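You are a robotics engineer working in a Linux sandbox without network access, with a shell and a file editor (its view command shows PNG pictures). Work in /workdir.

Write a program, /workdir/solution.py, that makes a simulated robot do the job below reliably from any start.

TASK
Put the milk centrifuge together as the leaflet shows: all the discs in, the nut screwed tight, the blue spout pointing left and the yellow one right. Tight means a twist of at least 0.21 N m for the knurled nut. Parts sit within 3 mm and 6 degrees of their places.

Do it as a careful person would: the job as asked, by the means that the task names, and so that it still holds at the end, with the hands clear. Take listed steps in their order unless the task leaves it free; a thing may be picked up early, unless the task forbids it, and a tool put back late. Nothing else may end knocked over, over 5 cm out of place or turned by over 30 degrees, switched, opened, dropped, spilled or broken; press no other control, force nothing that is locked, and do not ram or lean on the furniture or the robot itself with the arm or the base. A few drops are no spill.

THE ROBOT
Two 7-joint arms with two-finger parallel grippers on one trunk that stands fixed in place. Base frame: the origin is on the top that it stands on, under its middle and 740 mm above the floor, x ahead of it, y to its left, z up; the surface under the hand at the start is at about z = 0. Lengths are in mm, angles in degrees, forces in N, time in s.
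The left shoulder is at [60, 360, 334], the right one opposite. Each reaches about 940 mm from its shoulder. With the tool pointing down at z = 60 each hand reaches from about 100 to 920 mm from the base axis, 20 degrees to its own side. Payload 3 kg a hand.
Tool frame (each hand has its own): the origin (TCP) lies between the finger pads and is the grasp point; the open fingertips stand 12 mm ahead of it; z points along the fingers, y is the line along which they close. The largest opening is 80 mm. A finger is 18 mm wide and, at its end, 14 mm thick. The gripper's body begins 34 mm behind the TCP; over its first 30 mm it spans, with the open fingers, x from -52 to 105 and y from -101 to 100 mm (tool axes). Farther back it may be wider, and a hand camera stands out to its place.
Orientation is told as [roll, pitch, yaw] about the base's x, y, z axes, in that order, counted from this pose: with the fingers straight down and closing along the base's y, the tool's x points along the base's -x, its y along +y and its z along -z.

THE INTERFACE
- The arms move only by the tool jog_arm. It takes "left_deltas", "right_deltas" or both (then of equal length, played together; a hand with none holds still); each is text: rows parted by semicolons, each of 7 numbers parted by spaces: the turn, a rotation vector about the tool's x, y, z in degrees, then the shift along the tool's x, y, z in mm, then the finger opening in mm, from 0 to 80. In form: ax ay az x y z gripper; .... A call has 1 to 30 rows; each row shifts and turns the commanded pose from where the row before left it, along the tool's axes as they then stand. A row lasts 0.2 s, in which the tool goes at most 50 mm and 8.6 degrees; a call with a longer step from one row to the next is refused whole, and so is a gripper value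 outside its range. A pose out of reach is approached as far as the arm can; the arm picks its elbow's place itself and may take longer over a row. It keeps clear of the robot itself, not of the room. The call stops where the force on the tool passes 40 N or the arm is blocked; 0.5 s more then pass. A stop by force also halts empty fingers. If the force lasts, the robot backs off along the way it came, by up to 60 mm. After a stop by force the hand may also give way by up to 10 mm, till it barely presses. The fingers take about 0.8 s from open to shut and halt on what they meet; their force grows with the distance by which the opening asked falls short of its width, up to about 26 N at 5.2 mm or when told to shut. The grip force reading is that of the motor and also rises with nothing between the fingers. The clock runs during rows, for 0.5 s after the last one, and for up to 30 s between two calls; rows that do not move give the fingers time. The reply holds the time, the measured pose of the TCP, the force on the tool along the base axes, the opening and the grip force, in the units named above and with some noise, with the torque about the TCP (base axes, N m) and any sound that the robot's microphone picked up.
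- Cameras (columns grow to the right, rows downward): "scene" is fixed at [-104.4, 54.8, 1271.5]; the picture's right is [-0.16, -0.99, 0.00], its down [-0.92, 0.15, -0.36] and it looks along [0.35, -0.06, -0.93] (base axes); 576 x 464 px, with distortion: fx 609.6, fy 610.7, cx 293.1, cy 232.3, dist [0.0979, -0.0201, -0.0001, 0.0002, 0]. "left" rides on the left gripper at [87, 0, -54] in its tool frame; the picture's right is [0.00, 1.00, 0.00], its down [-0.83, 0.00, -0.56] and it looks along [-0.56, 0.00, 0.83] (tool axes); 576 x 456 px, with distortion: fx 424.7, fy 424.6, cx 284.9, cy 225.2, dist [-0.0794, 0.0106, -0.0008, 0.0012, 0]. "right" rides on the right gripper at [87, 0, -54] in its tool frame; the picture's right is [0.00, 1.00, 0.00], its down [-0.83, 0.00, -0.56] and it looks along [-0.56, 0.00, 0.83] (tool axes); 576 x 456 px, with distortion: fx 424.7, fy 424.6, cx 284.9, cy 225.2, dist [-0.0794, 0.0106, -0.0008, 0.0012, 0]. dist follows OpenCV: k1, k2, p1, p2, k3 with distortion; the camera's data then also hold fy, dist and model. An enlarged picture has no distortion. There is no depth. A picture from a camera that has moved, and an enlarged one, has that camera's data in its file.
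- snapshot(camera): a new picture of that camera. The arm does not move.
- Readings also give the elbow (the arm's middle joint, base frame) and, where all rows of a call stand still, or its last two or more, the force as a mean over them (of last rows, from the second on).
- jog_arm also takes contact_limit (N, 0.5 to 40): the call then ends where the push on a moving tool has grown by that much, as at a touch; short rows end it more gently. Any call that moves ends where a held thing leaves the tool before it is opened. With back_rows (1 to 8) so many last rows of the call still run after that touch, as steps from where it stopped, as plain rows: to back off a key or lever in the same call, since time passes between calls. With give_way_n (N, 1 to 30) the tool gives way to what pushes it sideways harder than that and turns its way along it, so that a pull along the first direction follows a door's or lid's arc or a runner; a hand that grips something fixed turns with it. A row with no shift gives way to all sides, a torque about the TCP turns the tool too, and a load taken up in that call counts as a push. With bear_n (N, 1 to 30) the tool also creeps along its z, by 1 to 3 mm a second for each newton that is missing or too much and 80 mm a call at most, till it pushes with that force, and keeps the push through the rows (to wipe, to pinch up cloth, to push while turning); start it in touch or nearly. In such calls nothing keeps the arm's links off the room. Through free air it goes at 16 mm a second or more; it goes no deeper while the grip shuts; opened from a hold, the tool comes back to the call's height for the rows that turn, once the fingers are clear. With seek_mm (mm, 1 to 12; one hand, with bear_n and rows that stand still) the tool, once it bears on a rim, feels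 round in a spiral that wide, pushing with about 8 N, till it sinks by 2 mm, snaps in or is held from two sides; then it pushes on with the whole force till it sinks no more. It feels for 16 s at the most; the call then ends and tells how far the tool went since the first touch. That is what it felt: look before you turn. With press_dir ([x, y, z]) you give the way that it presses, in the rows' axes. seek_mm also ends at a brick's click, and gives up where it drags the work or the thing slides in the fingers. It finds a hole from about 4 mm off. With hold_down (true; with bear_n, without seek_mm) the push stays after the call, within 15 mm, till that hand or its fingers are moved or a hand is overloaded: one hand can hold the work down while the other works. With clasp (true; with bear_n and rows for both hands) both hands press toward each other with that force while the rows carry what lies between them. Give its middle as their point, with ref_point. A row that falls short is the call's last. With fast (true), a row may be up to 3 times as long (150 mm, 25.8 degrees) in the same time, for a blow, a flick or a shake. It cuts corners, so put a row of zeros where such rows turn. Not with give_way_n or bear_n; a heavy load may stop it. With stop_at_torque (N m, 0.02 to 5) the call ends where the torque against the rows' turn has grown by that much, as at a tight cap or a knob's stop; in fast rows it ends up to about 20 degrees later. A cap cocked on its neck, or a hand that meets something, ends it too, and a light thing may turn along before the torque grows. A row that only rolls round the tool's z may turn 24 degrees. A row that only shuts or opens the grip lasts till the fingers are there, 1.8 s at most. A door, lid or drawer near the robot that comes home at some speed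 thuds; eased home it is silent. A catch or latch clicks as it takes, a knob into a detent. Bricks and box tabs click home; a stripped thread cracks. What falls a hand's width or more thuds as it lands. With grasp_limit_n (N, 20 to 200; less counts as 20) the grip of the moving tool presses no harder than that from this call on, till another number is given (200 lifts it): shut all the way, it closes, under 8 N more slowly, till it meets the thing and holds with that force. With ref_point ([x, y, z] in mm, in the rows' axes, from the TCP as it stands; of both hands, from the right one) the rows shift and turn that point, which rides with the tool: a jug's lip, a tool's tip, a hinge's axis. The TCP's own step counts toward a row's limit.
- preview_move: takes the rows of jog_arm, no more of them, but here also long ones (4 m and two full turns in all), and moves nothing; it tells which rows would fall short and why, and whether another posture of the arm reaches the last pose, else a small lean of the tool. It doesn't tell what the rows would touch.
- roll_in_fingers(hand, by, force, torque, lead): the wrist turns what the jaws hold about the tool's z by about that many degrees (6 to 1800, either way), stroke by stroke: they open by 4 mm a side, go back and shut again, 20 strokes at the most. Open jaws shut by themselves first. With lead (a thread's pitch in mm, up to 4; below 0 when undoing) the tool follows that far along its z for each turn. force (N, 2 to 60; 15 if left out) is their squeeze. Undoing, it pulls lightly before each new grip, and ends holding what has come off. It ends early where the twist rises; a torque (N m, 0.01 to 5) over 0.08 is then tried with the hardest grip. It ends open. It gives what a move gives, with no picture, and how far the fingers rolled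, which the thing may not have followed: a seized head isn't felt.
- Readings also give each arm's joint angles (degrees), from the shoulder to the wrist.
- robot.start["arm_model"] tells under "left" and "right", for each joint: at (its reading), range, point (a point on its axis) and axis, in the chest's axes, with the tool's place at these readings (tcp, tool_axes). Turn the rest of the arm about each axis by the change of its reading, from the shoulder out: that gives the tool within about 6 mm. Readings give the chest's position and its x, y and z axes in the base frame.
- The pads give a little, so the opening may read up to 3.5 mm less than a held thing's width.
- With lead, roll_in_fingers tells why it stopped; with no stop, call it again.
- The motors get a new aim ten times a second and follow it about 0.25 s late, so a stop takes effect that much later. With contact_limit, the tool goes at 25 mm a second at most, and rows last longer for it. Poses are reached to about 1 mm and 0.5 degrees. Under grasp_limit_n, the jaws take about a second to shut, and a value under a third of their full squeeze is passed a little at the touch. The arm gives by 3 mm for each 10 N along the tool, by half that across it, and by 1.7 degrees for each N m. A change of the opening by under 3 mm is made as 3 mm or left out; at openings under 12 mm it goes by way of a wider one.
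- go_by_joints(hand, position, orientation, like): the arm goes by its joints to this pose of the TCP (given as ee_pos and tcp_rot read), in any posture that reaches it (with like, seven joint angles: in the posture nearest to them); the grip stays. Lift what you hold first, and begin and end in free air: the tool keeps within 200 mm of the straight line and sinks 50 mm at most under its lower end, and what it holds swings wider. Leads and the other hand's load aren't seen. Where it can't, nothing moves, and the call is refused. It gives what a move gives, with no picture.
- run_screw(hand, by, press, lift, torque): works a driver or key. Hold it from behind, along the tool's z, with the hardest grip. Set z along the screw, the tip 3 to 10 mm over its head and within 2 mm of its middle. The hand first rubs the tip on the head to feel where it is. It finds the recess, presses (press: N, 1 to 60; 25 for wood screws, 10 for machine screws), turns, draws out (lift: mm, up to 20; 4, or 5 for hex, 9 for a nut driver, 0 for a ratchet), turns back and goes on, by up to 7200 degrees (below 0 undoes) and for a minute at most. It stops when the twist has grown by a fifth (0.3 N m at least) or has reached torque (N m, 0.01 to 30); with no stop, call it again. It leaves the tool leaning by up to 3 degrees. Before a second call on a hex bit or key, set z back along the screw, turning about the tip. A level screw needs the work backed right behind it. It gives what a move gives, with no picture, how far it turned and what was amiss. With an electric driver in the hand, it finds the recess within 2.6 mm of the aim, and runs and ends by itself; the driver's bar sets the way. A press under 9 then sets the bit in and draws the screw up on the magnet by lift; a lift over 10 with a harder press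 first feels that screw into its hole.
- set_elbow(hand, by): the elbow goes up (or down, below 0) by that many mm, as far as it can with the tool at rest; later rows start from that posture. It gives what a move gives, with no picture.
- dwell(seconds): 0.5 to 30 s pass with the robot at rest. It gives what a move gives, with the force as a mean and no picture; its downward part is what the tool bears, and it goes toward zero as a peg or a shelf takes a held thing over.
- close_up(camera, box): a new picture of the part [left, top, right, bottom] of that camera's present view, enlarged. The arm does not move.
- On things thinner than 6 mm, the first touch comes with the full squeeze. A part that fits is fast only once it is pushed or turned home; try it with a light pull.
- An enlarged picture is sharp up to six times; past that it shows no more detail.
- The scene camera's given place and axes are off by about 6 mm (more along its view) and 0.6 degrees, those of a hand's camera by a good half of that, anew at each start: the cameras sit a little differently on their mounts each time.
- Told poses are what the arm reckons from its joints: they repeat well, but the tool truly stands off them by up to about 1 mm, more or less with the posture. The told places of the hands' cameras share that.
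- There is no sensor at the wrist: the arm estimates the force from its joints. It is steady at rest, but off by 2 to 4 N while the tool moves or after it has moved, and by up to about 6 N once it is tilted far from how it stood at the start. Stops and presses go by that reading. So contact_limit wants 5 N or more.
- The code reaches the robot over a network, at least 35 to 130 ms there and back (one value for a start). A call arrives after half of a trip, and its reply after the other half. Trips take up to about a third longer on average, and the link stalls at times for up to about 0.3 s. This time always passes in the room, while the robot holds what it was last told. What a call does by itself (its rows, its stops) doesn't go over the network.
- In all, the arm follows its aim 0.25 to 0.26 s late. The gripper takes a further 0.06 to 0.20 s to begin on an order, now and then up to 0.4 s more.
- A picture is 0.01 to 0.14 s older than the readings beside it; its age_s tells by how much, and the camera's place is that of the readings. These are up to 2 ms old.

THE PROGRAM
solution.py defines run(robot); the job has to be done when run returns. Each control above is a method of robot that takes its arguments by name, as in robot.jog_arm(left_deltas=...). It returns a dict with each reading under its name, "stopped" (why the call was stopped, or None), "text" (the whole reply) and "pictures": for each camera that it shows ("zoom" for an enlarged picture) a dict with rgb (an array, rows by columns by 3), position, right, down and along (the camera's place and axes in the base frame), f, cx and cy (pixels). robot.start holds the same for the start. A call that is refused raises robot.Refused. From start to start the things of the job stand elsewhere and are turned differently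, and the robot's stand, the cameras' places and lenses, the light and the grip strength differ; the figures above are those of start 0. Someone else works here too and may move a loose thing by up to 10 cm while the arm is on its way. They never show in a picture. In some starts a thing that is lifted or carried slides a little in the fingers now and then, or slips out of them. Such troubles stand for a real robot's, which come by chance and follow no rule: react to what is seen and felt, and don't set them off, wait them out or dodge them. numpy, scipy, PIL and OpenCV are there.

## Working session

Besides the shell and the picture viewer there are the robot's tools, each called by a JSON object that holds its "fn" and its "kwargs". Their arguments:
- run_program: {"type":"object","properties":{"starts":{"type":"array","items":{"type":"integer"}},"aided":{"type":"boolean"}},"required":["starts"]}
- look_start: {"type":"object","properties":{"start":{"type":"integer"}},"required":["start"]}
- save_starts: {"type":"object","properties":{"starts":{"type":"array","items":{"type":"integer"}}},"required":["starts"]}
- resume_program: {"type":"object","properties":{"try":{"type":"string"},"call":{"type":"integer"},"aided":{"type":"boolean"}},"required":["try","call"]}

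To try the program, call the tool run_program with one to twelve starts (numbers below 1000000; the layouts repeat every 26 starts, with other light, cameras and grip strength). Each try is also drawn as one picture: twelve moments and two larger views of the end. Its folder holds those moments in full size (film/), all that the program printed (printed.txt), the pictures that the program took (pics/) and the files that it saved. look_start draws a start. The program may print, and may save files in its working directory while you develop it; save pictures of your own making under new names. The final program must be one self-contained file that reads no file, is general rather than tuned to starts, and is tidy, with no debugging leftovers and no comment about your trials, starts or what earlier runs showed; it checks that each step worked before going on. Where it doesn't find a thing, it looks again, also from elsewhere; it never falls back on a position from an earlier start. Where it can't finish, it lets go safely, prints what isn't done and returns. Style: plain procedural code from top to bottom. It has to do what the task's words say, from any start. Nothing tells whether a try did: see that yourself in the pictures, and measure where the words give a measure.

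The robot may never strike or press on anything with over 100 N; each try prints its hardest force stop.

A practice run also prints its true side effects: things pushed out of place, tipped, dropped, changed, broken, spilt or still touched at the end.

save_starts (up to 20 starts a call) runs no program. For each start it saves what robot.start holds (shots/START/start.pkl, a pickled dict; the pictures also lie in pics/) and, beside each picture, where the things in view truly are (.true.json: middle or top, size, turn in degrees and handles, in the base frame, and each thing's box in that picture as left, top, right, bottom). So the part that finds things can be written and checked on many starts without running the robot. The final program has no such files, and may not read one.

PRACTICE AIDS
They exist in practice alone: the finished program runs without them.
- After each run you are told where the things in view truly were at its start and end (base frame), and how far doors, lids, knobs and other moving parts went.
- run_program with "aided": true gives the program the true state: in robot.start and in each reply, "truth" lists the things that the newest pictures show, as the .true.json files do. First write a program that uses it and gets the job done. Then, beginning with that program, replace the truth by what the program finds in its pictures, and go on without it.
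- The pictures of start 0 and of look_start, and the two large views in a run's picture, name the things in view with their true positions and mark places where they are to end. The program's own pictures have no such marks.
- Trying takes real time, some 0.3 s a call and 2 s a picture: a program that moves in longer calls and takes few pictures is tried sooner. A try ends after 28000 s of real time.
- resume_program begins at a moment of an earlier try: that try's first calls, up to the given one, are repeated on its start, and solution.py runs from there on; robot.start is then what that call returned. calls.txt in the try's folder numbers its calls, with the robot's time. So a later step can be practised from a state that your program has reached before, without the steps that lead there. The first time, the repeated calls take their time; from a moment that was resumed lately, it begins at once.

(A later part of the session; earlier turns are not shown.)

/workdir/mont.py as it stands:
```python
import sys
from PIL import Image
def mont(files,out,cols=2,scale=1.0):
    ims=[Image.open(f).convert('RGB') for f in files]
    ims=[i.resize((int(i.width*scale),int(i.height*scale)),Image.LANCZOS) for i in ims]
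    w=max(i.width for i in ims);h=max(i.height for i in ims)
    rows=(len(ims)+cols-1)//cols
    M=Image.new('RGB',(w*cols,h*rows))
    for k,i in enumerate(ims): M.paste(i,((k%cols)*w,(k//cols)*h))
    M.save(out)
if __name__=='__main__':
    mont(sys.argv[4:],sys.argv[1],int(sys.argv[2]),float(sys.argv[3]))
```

View /workdir/v/a.png

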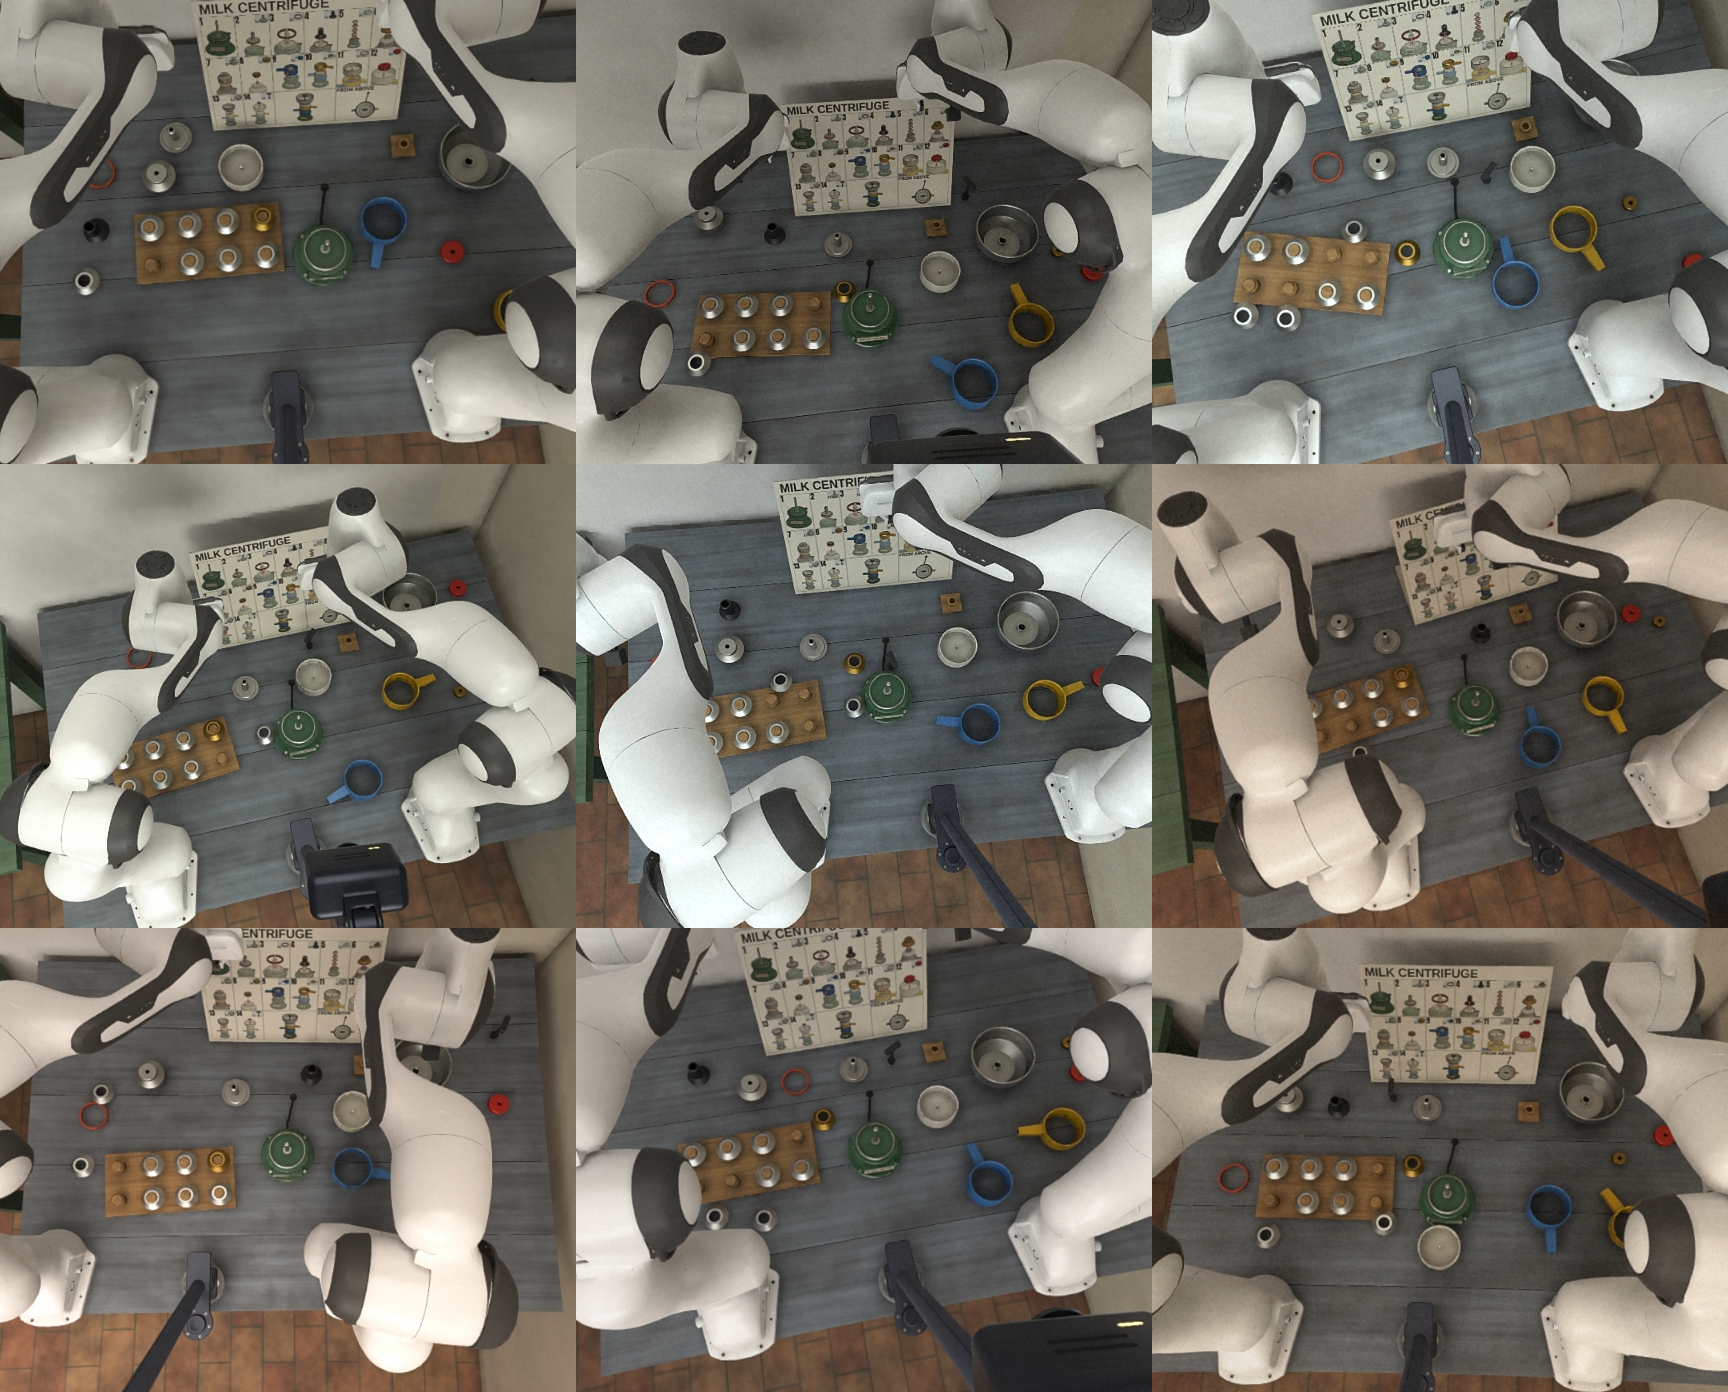

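```bash
cd /workdir; python3 - <<'EOF'
import json,collections,pickle
allt=collections.defaultdict(list)
for s in range(20):
    seen={}
    for c in ('scene','left','right'):
        t=json.load(open(f'shots/{s}/pics/000_{c}.true.json'))
        for x in t['things']:
            seen[(x['name'],tuple(x['centre']))]=x
    for x in seen.values(): allt[x['name']].append((s,x))
for n,l in allt.items():
    print(n,l[0][1]['size'],{k for s,x in l for k in x})
    if n=='cone disc':
        l=[(s,x) for s,x in l if x['centre'][2]!=25]
    print('  ',' | '.join(f"{s}:{x['centre'][0]:.0f},{x['centre'][1]:.0f},{x['centre'][2]:.0f} y{x['yaw']:.0f}"+(f" t{x['tilt']}" if x['tilt'] else '') for s,x in l))
for s in range(20):
    d=pickle.load(open(f'shots/{s}/start.pkl','rb'))
    p=d['pictures']['scene']
    print(s,d['left_ee_pos'],d['right_ee_pos'],d['left_tcp_rot'],d['chest position'],p['position'],p['f'],d['pictures']['left']['f'])
print(d['arm_model'])
print({k:v for k,v in d['pictures']['left'].items() if k!='rgb'})
EOF
```

```text
bowl base [72.0, 72.0, 56.0] {'name', 'yaw', 'foot_top_z', 'size', 'tilt', 'box', 'centre'}
   0:509,10,28 y114 | 1:601,213,28 y103 | 2:521,61,28 y174 | 3:510,-100,28 y-102 | 4:472,63,28 y89 | 5:462,275,28 y99 | 6:560,225,28 y164 | 7:474,-68,28 y87 | 8:532,13,28 y-166 | 9:549,5,28 y-43 | 10:549,-37,28 y104 | 11:424,50,28 y77 | 12:499,147,28 y-173 | 13:453,220,28 y-81 | 14:418,52,28 y-45 | 15:494,-168,28 y103 | 16:474,185,28 y-138 | 17:517,155,28 y-73 | 18:518,-66,28 y-32 | 19:546,81,28 y-103
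rubber ring [71.0, 71.0, 8.0] {'name', 'yaw', 'foot_top_z', 'size', 'tilt', 'centre'}
   0:609,452,4 y42 | 1:530,384,4 y-89 | 2:432,502,4 y-95 | 3:560,157,4 y85 | 4:630,335,4 y98 | 5:447,658,4 y-20 | 6:628,561,4 y160 | 7:415,290,4 y178 | 8:526,162,4 y-12 | 9:356,464,4 y99 | 10:253,348,4 y-62 | 11:519,527,4 y16 | 12:580,295,4 y167 | 13:541,397,4 y-2 | 14:522,164,4 y102 | 15:459,442,4 y-74 | 16:469,518,4 y135 | 17:345,635,4 y-13 | 18:608,144,4 y-145 | 19:639,324,4 y11
feed cone [56.0, 56.0, 48.0] {'name', 'yaw', 'foot_top_z', 'size', 'tilt', 'box', 'centre'}
   0:534,328,24 y-1 | 1:399,393,24 y-60 | 2:568,224,24 y-85 | 3:547,266,24 y54 | 4:575,196,24 y-56 | 5:585,485,24 y-61 | 6:515,-28,24 y-148 | 7:522,-264,24 y-167 | 8:587,397,24 y-51 | 9:546,230,24 y149 | 10:618,160,24 y76 | 11:553,129,24 y66 | 12:541,-190,24 y31 | 13:453,407,24 y79 | 14:519,41,24 y95 | 15:537,240,24 y-114 | 16:641,470,24 y-66 | 17:236,336,24 y93 | 18:535,-204,24 y173 | 19:639,146,24 y-87
cone disc [58.0, 58.0, 13.0] {'name', 'yaw', 'foot_top_z', 'size', 'tilt', 'centre'}
   0:215,288,7 y165 | 0:259,22,11 y141 t9 | 1:290,416,7 y139 | 2:249,401,12 y0 t11 | 3:275,387,11 y-179 t8 | 3:248,302,11 y147 t9 | 3:404,125,11 y84 t9 | 4:332,38,11 y-101 t9 | 5:294,185,12 y109 t10 | 5:378,365,13 y-171 t12 | 6:276,360,7 y59 | 7:287,312,7 y-165 | 7:473,271,11 y-113 t8 | 8:219,391,7 y29 | 8:194,282,7 y43 | 9:220,369,7 y121 | 9:254,97,12 y21 t10 | 10:211,81,7 y-75 | 10:293,-37,12 y-98 t11 | 11:299,194,14 y-166 t14 | 12:232,214,7 y-92 | 12:206,100,7 y-53 | 13:202,490,11 y-40 t9 | 13:282,142,11 y112 t9 | 13:370,500,11 y99 t8 | 14:355,499,7 y-116 | 14:483,390,7 y-141 | 15:229,335,7 y-146 | 15:211,189,7 y56 | 16:208,65,7 y-126 | 16:475,382,7 y-20 | 17:194,488,7 y180 | 18:144,215,7 y-105 | 18:169,77,11 y34 t9 | 18:185,-40,12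 y-64 t11 | 18:248,-126,12 y78 t10 | 19:219,272,7 y-18
brass top disc [58.0, 58.0, 22.0] {'name', 'yaw', 'foot_top_z', 'size', 'tilt', 'box', 'centre'}
   0:397,-3,11 y-42 | 1:398,26,29 y-89 | 2:391,55,11 y77 | 3:328,23,11 y-132 | 4:367,168,29 y-85 | 5:408,172,11 y153 | 6:444,209,29 y-85 | 7:295,-28,29 y-87 | 8:415,108,11 y-16 | 9:398,36,11 y-30 | 10:408,-146,11 y132 | 11:448,167,11 y-88 | 12:381,-33,29 y-90 | 13:351,212,29 y-82 | 14:355,158,29 y-92 | 15:381,67,29 y-90 | 16:414,63,11 y-19 | 17:410,263,29 y-92 | 18:321,-65,29 y-85 | 19:434,72,29 y-90
bowl hood [72.0, 72.0, 52.0] {'name', 'yaw', 'foot_top_z', 'size', 'tilt', 'box', 'centre'}
   0:558,218,26 y-132 | 1:506,248,26 y-90 | 2:622,388,26 y70 | 3:532,39,26 y88 | 4:486,311,26 y131 | 5:470,485,26 y-124 | 6:627,334,26 y27 | 7:514,146,26 y-35 | 8:518,268,26 y156 | 9:556,349,26 y34 | 10:599,64,26 y95 | 11:533,398,26 y58 | 12:596,168,26 y-3 | 13:647,436,26 y-14 | 14:509,300,26 y0 | 15:662,246,26 y26 | 16:642,369,26 y-60 | 17:551,403,26 y-42 | 18:388,314,26 y88 | 19:334,436,26 y180
skim milk spout [153.0, 97.0, 52.0] {'name', 'yaw', 'foot_top_z', 'size', 'tilt', 'centre'}
   0:207,-313,26 y-69 | 1:343,-226,26 y-15 | 2:151,-188,26 y-129 | 3:231,-186,26 y179 | 4:139,-156,26 y-71 | 5:218,-92,26 y-102 | 6:199,-81,26 y175 | 7:266,-386,26 y79 | 8:204,-240,26 y-169 | 9:268,-288,26 y2 | 10:283,-387,26 y114 | 11:248,-54,26 y-45 | 12:269,-379,26 y128 | 13:204,-193,26 y42 | 14:284,-184,26 y-83 | 15:193,-244,26 y26 | 16:226,-169,26 y8 | 17:237,-62,26 y114 | 18:241,-373,26 y-10 | 19:122,-191,26 y-11
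cream spout [153.0, 97.0, 38.0] {'name', 'yaw', 'foot_top_z', 'size', 'tilt', 'centre'}
   0:205,-540,19 y-143 | 1:129,-498,19 y179 | 2:282,-369,19 y7 | 3:267,-348,19 y-160 | 4:370,-376,19 y-79 | 5:265,-319,19 y-73 | 6:230,-283,19 y-171 | 8:281,-424,19 y83 | 9:277,-461,19 y32 | 10:104,-523,19 y-84 | 11:231,-258,19 y-76 | 12:148,-546,19 y177 | 14:218,-369,19 y-76 | 15:181,-550,19 y56 | 17:200,-324,19 y-103 | 19:236,-428,19 y175
float chamber [97.0, 97.0, 42.0] {'name', 'yaw', 'foot_top_z', 'size', 'tilt', 'box', 'centre'}
   0:445,-184,21 y-143 | 1:514,67,21 y-173 | 2:409,-185,21 y29 | 3:443,-287,21 y108 | 4:456,-126,21 y107 | 5:416,-95,21 y-64 | 6:385,-119,21 y-84 | 7:416,-365,21 y-91 | 8:388,-170,21 y-97 | 9:197,-34,21 y-22 | 10:443,-292,21 y159 | 11:408,-107,21 y-88 | 12:480,-302,21 y-173 | 13:475,53,21 y0 | 14:433,-166,21 y-91 | 15:697,-433,21 y29 | 16:390,-149,21 y-58 | 17:435,-84,21 y177 | 18:432,-368,21 y-120 | 19:483,-58,21 y-6
red float [50.0, 50.0, 16.0] {'name', 'yaw', 'foot_top_z', 'size', 'tilt', 'box', 'centre'}
   0:616,-504,8 y138 | 1:295,-380,8 y-88 | 2:381,-562,8 y-164 | 3:159,-571,8 y121 | 4:641,-603,8 y-122 | 5:302,-451,8 y-8 | 6:462,-437,8 y5 | 7:435,-735,8 y-135 | 8:421,-545,8 y-4 | 9:485,-578,8 y128 | 10:272,-592,8 y-118 | 11:610,-249,8 y-79 | 12:487,-597,8 y-177 | 13:412,-149,8 y77 | 14:513,-451,8 y-10 | 16:335,-563,8 y-157 | 18:573,-513,8 y67 | 19:467,-625,8 y81
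milk bowl [150.0, 150.0, 72.0] {'name', 'yaw', 'foot_top_z', 'size', 'tilt', 'box', 'centre'}
   6:460,-294,36 y-88 | 7:521,-528,36 y-85 | 13:595,-399,36 y-71 | 16:591,-387,36 y21 | 17:629,-268,36 y84 | 18:442,-542,36 y-5
tap plug [44.0, 20.0, 82.0] {'name', 'yaw', 'foot_top_z', 'size', 'tilt', 'centre'}
   15:558,-14,41 y-70
0 [580.9, 202.9, 397.7] [410.0, -313.2, 380.0] [0.0, 0.0, 0.0] [0.2, 0.2, 334.0] [-104.4   54.8 1271.5] 609.6 424.7
1 [558.1, 228.3, 402.8] [606.1, -282.2, 397.0] [0.0, 0.0, 0.0] [-0.1, -0.1, 334.1] [ 119.6  -14.6 1245.5] 569.1 424.7
2 [540.0, 230.9, 366.0] [665.0, -193.1, 342.4] [0.0, 0.0, 0.0] [0.1, 0.1, 334.1] [-133.2   46.5 1205.6] 521.4 424.7
3 [528.2, 183.5, 383.2] [557.8, -320.9, 346.2] [0.0, -0.1, 0.0] [0.1, -0.1, 334.0] [ 114.4  -22.5 1218.9] 562.5 424.7
4 [503.0, 176.1, 342.8] [505.9, -192.7, 412.1] [0.0, 0.1, 0.0] [0.0, 0.2, 333.9] [-146.3   55.1 1591. ] 609.6 424.7
5 [422.1, 556.6, 403.2] [592.8, 29.8, 371.3] [0.0, 0.0, -0.1] [-0.1, -0.0, 333.9] [  58.5  165.3 1289.9] 504.5 424.7
6 [522.9, 450.2, 394.7] [549.6, -17.2, 387.7] [0.0, 0.1, 0.0] [0.1, -0.1, 334.0] [ -25.5  214.6 1297.4] 518.2 424.7
7 [637.9, -24.4, 339.2] [505.9, -449.9, 374.6] [0.0, 0.0, 0.0] [-0.1, 0.1, 334.1] [  97.  -209.3 1271.5] 505.6 424.7
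8 [574.5, 329.2, 403.1] [666.2, -207.9, 323.6] [0.0, 0.0, 0.0] [0.1, -0.0, 334.1] [ -71.5   95.5 1192.3] 515.6 424.7
9 [550.7, 192.3, 353.0] [595.3, -355.8, 336.9] [0.0, 0.0, 0.0] [-0.1, 0.2, 334.1] [  46.4  -40.7 1222.4] 517.0 424.7
10 [484.7, 24.6, 396.6] [694.3, -360.1, 389.4] [0.0, 0.0, 0.0] [-0.1, 0.0, 334.0] [ -50.6 -435.3 1530.8] 609.6 424.7
11 [540.5, 363.7, 373.4] [522.6, -122.9, 400.6] [0.0, 0.0, 0.0] [-0.1, -0.0, 334.0] [ -92.9   70.1 1186.2] 531.4 424.7
12 [482.7, 46.2, 402.6] [439.5, -426.8, 375.9] [0.0, 0.0, -0.1] [-0.2, 0.1, 334.0] [ -59.1  -48.6 1171.9] 499.5 424.7
13 [434.8, 336.7, 329.4] [609.6, -167.0, 333.1] [0.0, -0.1, 0.0] [0.0, 0.1, 334.1] [-102.5 -228.3 1587.8] 609.6 424.7
14 [538.4, 306.7, 312.1] [694.1, -359.5, 311.2] [0.0, 0.0, 0.0] [-0.1, -0.1, 333.8] [   6.1   69.4 1168. ] 507.5 424.7
15 [501.8, 113.0, 415.9] [694.3, -360.2, 389.8] [0.0, 0.0, 0.0] [-0.2, -0.0, 334.1] [ -12.1 -204.9 1232.2] 527.5 424.7
16 [480.8, 291.4, 318.5] [647.8, -179.1, 381.0] [0.0, 0.0, 0.0] [-0.1, -0.1, 334.0] [ -41.1 -242.4 1213.5] 523.5 424.7
17 [480.3, 364.6, 399.2] [584.7, -100.7, 354.9] [0.0, 0.0, 0.0] [0.0, 0.1, 334.1] [  26.3  -51.7 1236.8] 570.6 424.7
18 [480.9, -63.4, 373.1] [461.7, -506.9, 379.8] [0.0, 0.0, 0.0] [0.1, 0.1, 334.2] [ -65.   -25.4 1172.1] 483.3 424.7
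19 [588.6, 214.8, 403.6] [586.3, -352.5, 412.4] [0.0, 0.0, 0.0] [0.0, 0.1, 333.9] [  95.3    3.6 1284.2] 487.1 424.7
{'left': {'at': [9.53, -2.35, 5.72, 110.69, 0.26, 71.64, 15.11], 'range': [[-164.0, 164.0], [-99.0, 99.0], [-164.0, 164.0], [6.0, 174.0], [-164.0, 164.0], [-33.0, 179.0], [-209.0, 119.0]], 'point': [[60.0, 360.0, 0.0], [60.0, 360.0, 0.0], [47.2, 362.1, 315.8], [126.8, 340.5, 319.1], [503.5, 238.0, 276.5], [503.5, 238.0, 276.5], [588.5, 214.9, 169.5]], 'axis': [[0.0, 0.0, -1.0], [0.1655, 0.9862, 0.0], [0.0404, -0.0068, -0.9992], [0.2629, 0.9648, 0.0041], [-0.9161, 0.2483, 0.3149], [0.2615, 0.9652, -0.0003], [0.0, 0.0003, 1.0]], 'slides': [False, False, False, False, False, False, False], 'tcp': [588.5, 214.9, 69.5], 'tool_axes': [[-1.0, 0.0008, 0.0], [0.0008, 1.0, -0.0003], [0.0, -0.0003, -1.0]]}, 'right': {'at': [0.88, -6.28, -0.07, 113.91, -0.01, 72.37, 0.81], 'range': [[-164.0, 164.0], [-99.0, 99.0], [-164.0, 164.0], [6.0, 174.0], [-164.0, 164.0], [-33.0, 179.0], [-209.0, 119.0]], 'point': [[60.0, -360.0, 0.0], [60.0, -360.0, 0.0], [25.4, -360.5, 314.1], [107.4, -359.4, 323.2], [498.3, -353.8, 285.5], [498.3, -353.8, 285.5], [586.3, -352.6, 178.5]], 'axis': [[0.0, 0.0, 1.0], [-0.0154, 0.9999, 0.0], [-0.1094, -0.0017, 0.994], [-0.0142, 0.9999, 0.0001], [0.9529, 0.0136, -0.3029], [-0.0142, 0.9999, 0.0], [-0.0001, 0.0, -1.0]], 'slides': [False, False, False, False, False, False, False], 'tcp': [586.3, -352.6, 78.5], 'tool_axes': [[-1.0, -0.0002, 0.0001], [-0.0002, 1.0, 0.0], [-0.0001, 0.0, -1.0]]}}
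{'position': array([501.3, 214.2, 456.7]), 'right': array([-3.e-04,  1.e+00,  7.e-04]), 'down': array([ 8.267e-01, -2.000e-04,  5.626e-01]), 'along': array([ 5.626e-01,  7.000e-04, -8.267e-01]), 'f': 424.7, 'cx': 284.9, 'cy': 225.2, 'fy': 424.6, 'dist': array([-0.0794,  0.0106, -0.0008,  0.0012,  0.    ]), 'model': 'radial', 'age_s': 0.044}
```

```bash
cd /workdir; python3 mont.py v/a.png 3 1 shots/{10,11,12,13,14,15,16,17,18}/pics/000_scene.png; pip list 2>/dev/null
```

```text
(no output)
```

View /workdir/v/a.png

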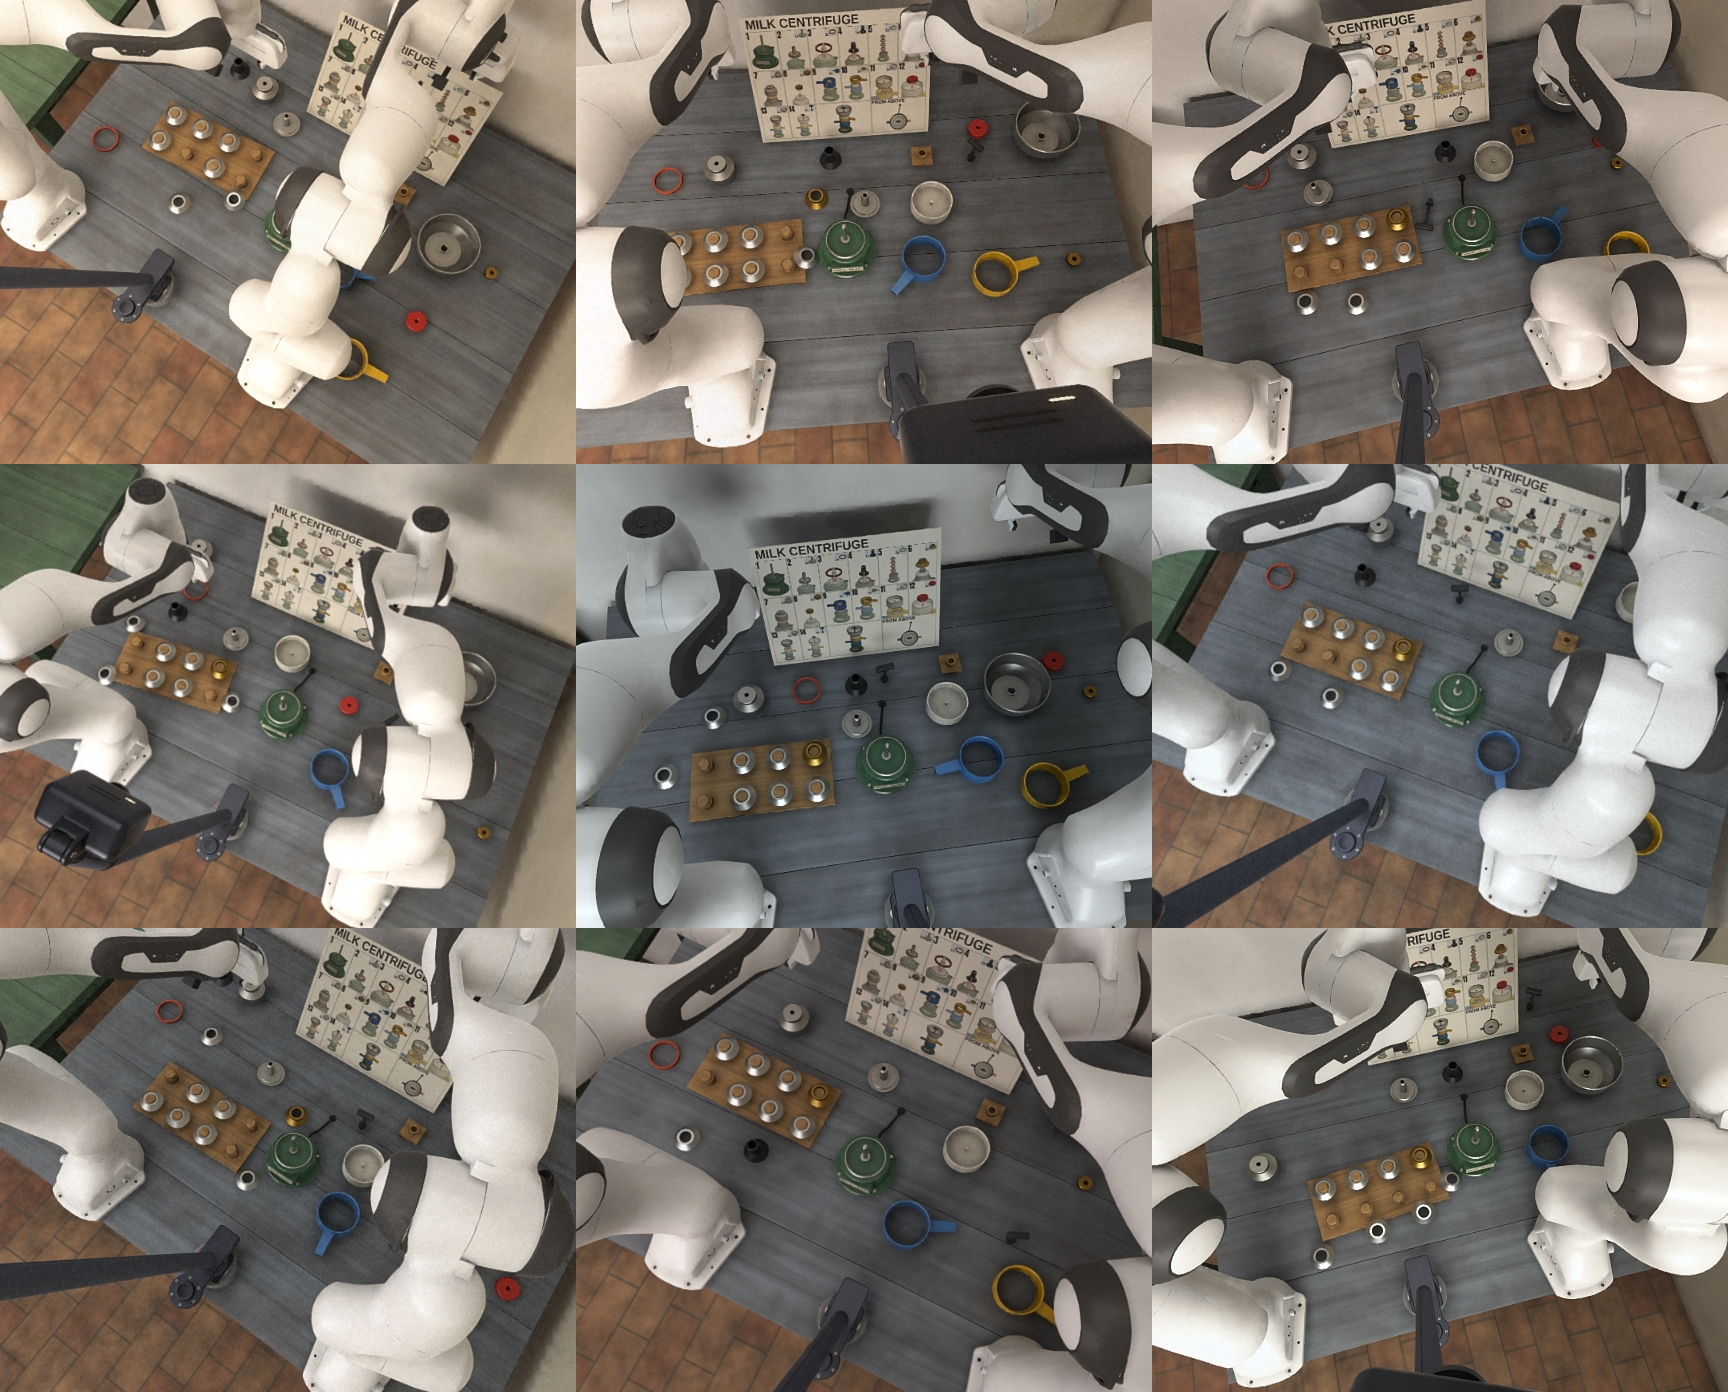

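```bash
cd /workdir; cat > solution.py <<'EOF'
import numpy as np, time, pickle
from scipy.spatial.transform import Rotation as Rot
R0=np.diag([-1.,1,-1])
S={}
def upd(r):
    S.update({k:v for k,v in r.items() if k not in('pictures',)})
    return r
def pose(h):
    return np.array(S[h+'_ee_pos'],float), Rot.from_euler('xyz',S[h+'_tcp_rot'],degrees=True).as_matrix()@R0
def ori(yaw,pitch=0,roll=0):
    return Rot.from_euler('z',yaw,degrees=True).as_matrix()@Rot.from_euler('xy',[roll,pitch],degrees=True).as_matrix()@R0
def move(robot,h,p1,R1,g=80,**kw):
    p,R=pose(h); p1=np.array(p1,float)
    rv=Rot.from_matrix(R.T@R1).as_rotvec(degrees=True)
    n=int(max(1,np.ceil(np.linalg.norm(p1-p)/45),np.ceil(np.linalg.norm(rv)/8)))
    rows=[];Rc=R
    for i in range(n):
        d=Rc.T@(p1-p)/n
        rows.append(' '.join('%.3f'%v for v in [*(rv/n),*d,g]))
        Rc=Rc@Rot.from_rotvec(rv/n,degrees=True).as_matrix()
    t=time.time()
    r=upd(robot.jog_arm(**{h+'_deltas':';'.join(rows)},**kw))
    print('move',h,p1,'->',S[h+'_ee_pos'],S[h+'_tcp_rot'],r['stopped'],list(r['pictures']),'t',S['time'],round(time.time()-t,2),S[h+'_joint angles'])
    return r
def run(robot):
    upd(robot.start)
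    r=move(robot,'left',[400,450,300],ori(0))
    print(r['text'])
    r=move(robot,'right',[330,-100,260],ori(0))
    for y in (0,60,-60):
        r=move(robot,'right',[330,-100,200],ori(y))
        t=time.time(); r=robot.snapshot(camera='right'); print(time.time()-t, r['text'])
    r=move(robot,'right',[330,-400,300],ori(0))
    t=time.time(); r=robot.snapshot(camera='scene'); print(time.time()-t)
    print(robot.preview_move(right_deltas='0 0 0 0 0 100 80; 0 0 0 -600 0 0 80'))
EOF
```

```text
(no output)
```

{"fn": "run_program", "kwargs": {"starts": [0]}}

```text
start 0: the program ran to its end; ended at 14 s after 11 calls; force stops 0; side effects: none; picture: runs/003_start0/film.png
truly, at the start (base frame, mm): bowl base middle [509.0, 10.0, 28.0], turned 114.0 degrees; rubber ring middle [609.0, 452.0, 4.0], turned 42.0 degrees; feed cone middle [534.0, 328.0, 24.0], turned -1.0 degrees; cone disc middle [215.0, 288.0, 7.0], turned 165.0 degrees; cone disc middle [299.0, 231.0, 25.0], turned -90.0 degrees; cone disc middle [299.0, 149.0, 25.0], turned -90.0 degrees; cone disc middle [259.0, 22.0, 11.0], turned 141.0 degrees; cone disc middle [381.0, 313.0, 25.0], turned -90.0 degrees; cone disc middle [381.0, 231.0, 25.0], turned -90.0 degrees; cone disc middle [381.0, 149.0, 25.0], turned -90.0 degrees; brass top disc middle [397.0, -3.0, 11.0], turned -42.0 degrees; bowl hood middle [558.0, 218.0, 26.0], turned -132.0 degrees; skim milk spout middle [207.0, -313.0, 26.0], turned -69.0 degrees; cream spout middle [205.0, -540.0, 19.0], turned -143.0 degrees; float chamber middle [445.0, -184.0, 21.0], turned -143.0 degrees; red float middle [616.0, -504.0, 8.0], turned 138.0 degrees
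truly, at the end (base frame, mm): bowl base middle [509.0, 10.0, 28.0], turned 114.0 degrees; rubber ring middle [609.0, 452.0, 4.0], turned 42.0 degrees; feed cone middle [534.0, 328.0, 24.0], turned -1.0 degrees; cone disc middle [215.0, 288.0, 7.0], turned 165.0 degrees; cone disc middle [299.0, 231.0, 25.0], turned -90.0 degrees; cone disc middle [299.0, 149.0, 25.0], turned -90.0 degrees; cone disc middle [259.0, 22.0, 11.0], turned 141.0 degrees; cone disc middle [381.0, 313.0, 25.0], turned -90.0 degrees; cone disc middle [381.0, 231.0, 25.0], turned -90.0 degrees; cone disc middle [381.0, 149.0, 25.0], turned -90.0 degrees; brass top disc middle [397.0, -3.0, 11.0], turned -42.0 degrees; bowl hood middle [558.0, 218.0, 26.0], turned -132.0 degrees; skim milk spout middle [207.0, -313.0, 26.0], turned -69.0 degrees; cream spout middle [205.0, -540.0, 19.0], turned -143.0 degrees; float chamber middle [445.0, -184.0, 21.0], turned -143.0 degrees; red float middle [616.0, -504.0, 8.0], turned 138.0 degrees
move left [400. 450. 300.] -> [399.7, 450.2, 300.5] [-0.2, -0.1, 0.0] None [] t 2.2 1.15 [-2.4, -34.2, -12.3, 155.7, -7.9, 58.0, -8.5]
time: 2.2
left_ee_pos: [399.7, 450.2, 300.5]
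left_tcp_rot: [-0.2, -0.1, 0.0]
left_force: [-1.2, 0.0, -0.1]
left_ft_torque: [0.05, -0.12, 0.05]
left_width: 80.0
left_grip_force: 0.0
left_joint angles: [-2.4, -34.2, -12.3, 155.7, -7.9, 58.0, -8.5]
left_elbow: [-52.0, 373.1, 641.2]
right_ee_pos: [410.0, -313.0, 380.0]
right_tcp_rot: [0.0, 0.0, 0.1]
right_force: [0.2, 0.5, 0.6]
right_ft_torque: [0.11, -0.13, 0.08]
right_width: 80.0
right_grip_force: 0.1
right_joint angles: [2.1, -37.2, 4.7, 146.3, 3.0, 70.8, 4.8]
right_elbow: [-65.1, -357.9, 636.1]
left joints allow a turn about the tool's z of: [250.0, -180.0]
chest position: [0.2, 0.2, 334.0]
chest axes: [[1.0, 0.0001, 0.0], [-0.0001, 1.0, 0.0], [0.0, 0.0, 1.0]]
move right [ 330. -100.  260.] -> [329.8, -100.3, 259.8] [-0.2, 0.0, 0.0] None [] t 4.0 0.96 [15.7, -28.0, 29.0, 155.1, 16.7, 51.2, 31.1]
move right [ 330. -100.  200.] -> [330.5, -99.2, 200.1] [0.0, 0.0, 0.1] None [] t 4.9 0.55 [14.5, -19.4, 31.9, 158.7, 16.1, 39.1, 32.1]
0.6543350219726562 taken
move right [ 330. -100.  200.] -> [330.0, -101.1, 199.7] [0.1, 0.1, 60.1] None [] t 7.2 1.13 [24.3, -18.1, 21.1, 159.1, 10.5, 38.4, -24.0]
0.7690284252166748 taken
move right [ 330. -100.  200.] -> [329.9, -100.0, 199.9] [0.2, 0.1, -60.4] None [] t 11.0 1.86 [4.3, -22.2, 43.1, 158.5, 23.6, 40.3, 87.2]
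0.6475405693054199 taken
move right [ 330. -400.  300.] -> [330.0, -399.5, 299.9] [0.0, -0.1, 0.1] None [] t 13.4 1.35 [-2.0, -52.4, -6.3, 166.9, -5.4, 65.3, -3.7]
0.809617280960083
{'stopped': None, 'text': 'right hand would fall short: row 2 (row 2: the arm is stretched; short by 68.0 mm and 0.0 degrees; no clear posture reaches the last pose from here)', 'right hand would fall short': 'row 2 (row 2: the arm is stretched; short by 68.0 mm and 0.0 degrees; no clear posture reaches the last pose from here)', 'pictures': {}}
```

```bash
cd /workdir; ls runs/003_start0/pics; cat runs/003_start0/calls.txt | cut -c1-200; cat runs/003_start0/pics/001_right.json; python3 mont.py v/a.png 2 1.3 runs/003_start0/pics/00[1-4]_*.png
```

```text
000_left.json
000_left.png
000_right.json
000_right.png
000_scene.json
000_scene.png
004_right.json
004_right.png
007_right.json
007_right.png
009_right.json
009_right.png
012_scene.json
012_scene.png
1 2.2 s jog_arm
2 4.0 s jog_arm
3 4.9 s jog_arm
4 5.0 s snapshot
5 7.2 s jog_arm
6 7.2 s snapshot
7 11.0 s jog_arm
8 11.1 s snapshot
9 13.4 s jog_arm
10 13.5 s snapshot
11 13.5 s preview_movecat: runs/003_start0/pics/001_right.json: No such file or directory
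```

View /workdir/v/a.png

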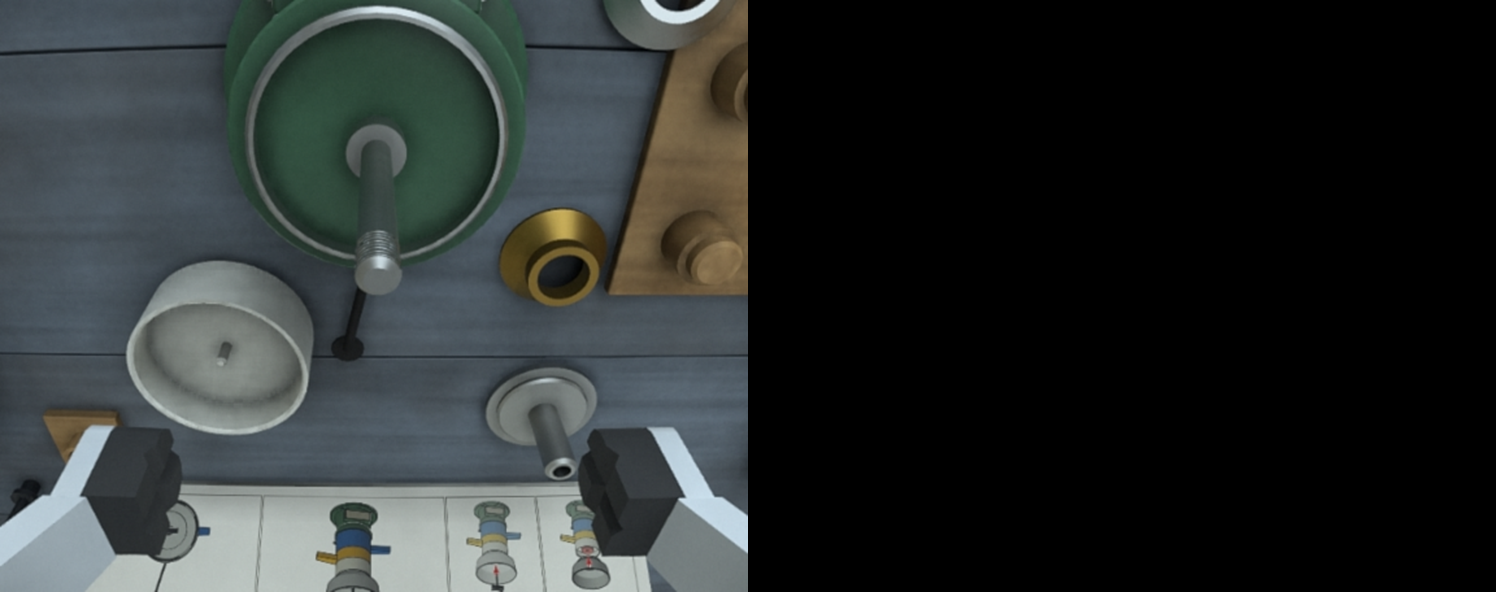

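```bash
cd /workdir; cat > tl.py <<'EOF'
import numpy as np, json, cv2
from PIL import Image
def load(path):
    path=path.replace('.png','').replace('.json','')
    c=json.load(open(path+'.json')); c={k:(np.array(v,float) if isinstance(v,list) else v) for k,v in c.items()}
    c['rgb']=np.array(Image.open(path+'.png').convert('RGB')); return c
def axes(c): return np.array([c['right'],c['down'],c['along']],float)
def proj(c,P):
    Q=(np.asarray(P,float)-c['position'])@axes(c).T
    x=Q[...,0]/Q[...,2];y=Q[...,1]/Q[...,2]
    if 'dist' in c:
        k1,k2,p1,p2,k3=c['dist'];r2=x*x+y*y;s=1+r2*(k1+r2*(k2+r2*k3))
        x,y=x*s+2*p1*x*y+p2*(r2+2*x*x),y*s+p1*(r2+2*y*y)+2*p2*x*y
    return np.stack([c['cx']+c['f']*x,c['cy']+c.get('fy',c['f'])*y],-1)
def ray(c,uv):
    uv=np.asarray(uv,float);x0=(uv[...,0]-c['cx'])/c['f'];y0=(uv[...,1]-c['cy'])/c.get('fy',c['f']);x,y=x0,y0
    if 'dist' in c:
        k1,k2,p1,p2,k3=c['dist']
        for _ in range(8):
            r2=x*x+y*y;s=1+r2*(k1+r2*(k2+r2*k3))
            x,y=(x0-2*p1*x*y-p2*(r2+2*x*x))/s,(y0-p1*(r2+2*y*y)-2*p2*x*y)/s
    return np.stack([x,y,np.ones_like(x)],-1)@axes(c)
def atz(c,uv,z):
    d=ray(c,uv);return c['position']+d*((z-c['position'][2])/d[...,2])[...,None]
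EOF
python3 - <<'EOF'
from tl import *
c=load('start0/pics/000_right')
for n,uv,z in [('nut',(74,165),10),('tank',(168,128),72),('tap',(238,250),78),('block',(301,178),30),('float',(132,226),16)]: print(n,atz(c,uv,z))
c=load('runs/003_start0/pics/004_right');s=load('runs/002_start0/pics/008_zoom')
def tri(cs,uvs):
    A=np.zeros((3,3));b=np.zeros(3)
    for c,uv in zip(cs,uvs):
        d=ray(c,uv);d/=np.linalg.norm(d);M=np.eye(3)-np.outer(d,d);A+=M;b+=M@c['position']
    return np.linalg.solve(A,b)
print(tri([c,s],[(291,213),(291,156)]),tri([c,s],[(289,118),(279,219)]))
EOF
python3 mont.py v/a.png 2 1.3 runs/003_start0/pics/00[79]_*.png runs/003_start0/pics/012*.png
```

```text
nut [ 530.30714411 -551.53209375   10.        ]
tank [ 463.68792527 -419.4961433    72.        ]
tap [ 596.90254863 -363.49488146   78.        ]
block [ 536.53150676 -296.9184087    30.        ]
float [ 609.04339272 -498.41672049   16.        ]
[290.52627017 -99.13998979 180.92521396] [287.6786284  -98.13818151 122.69505431]
```

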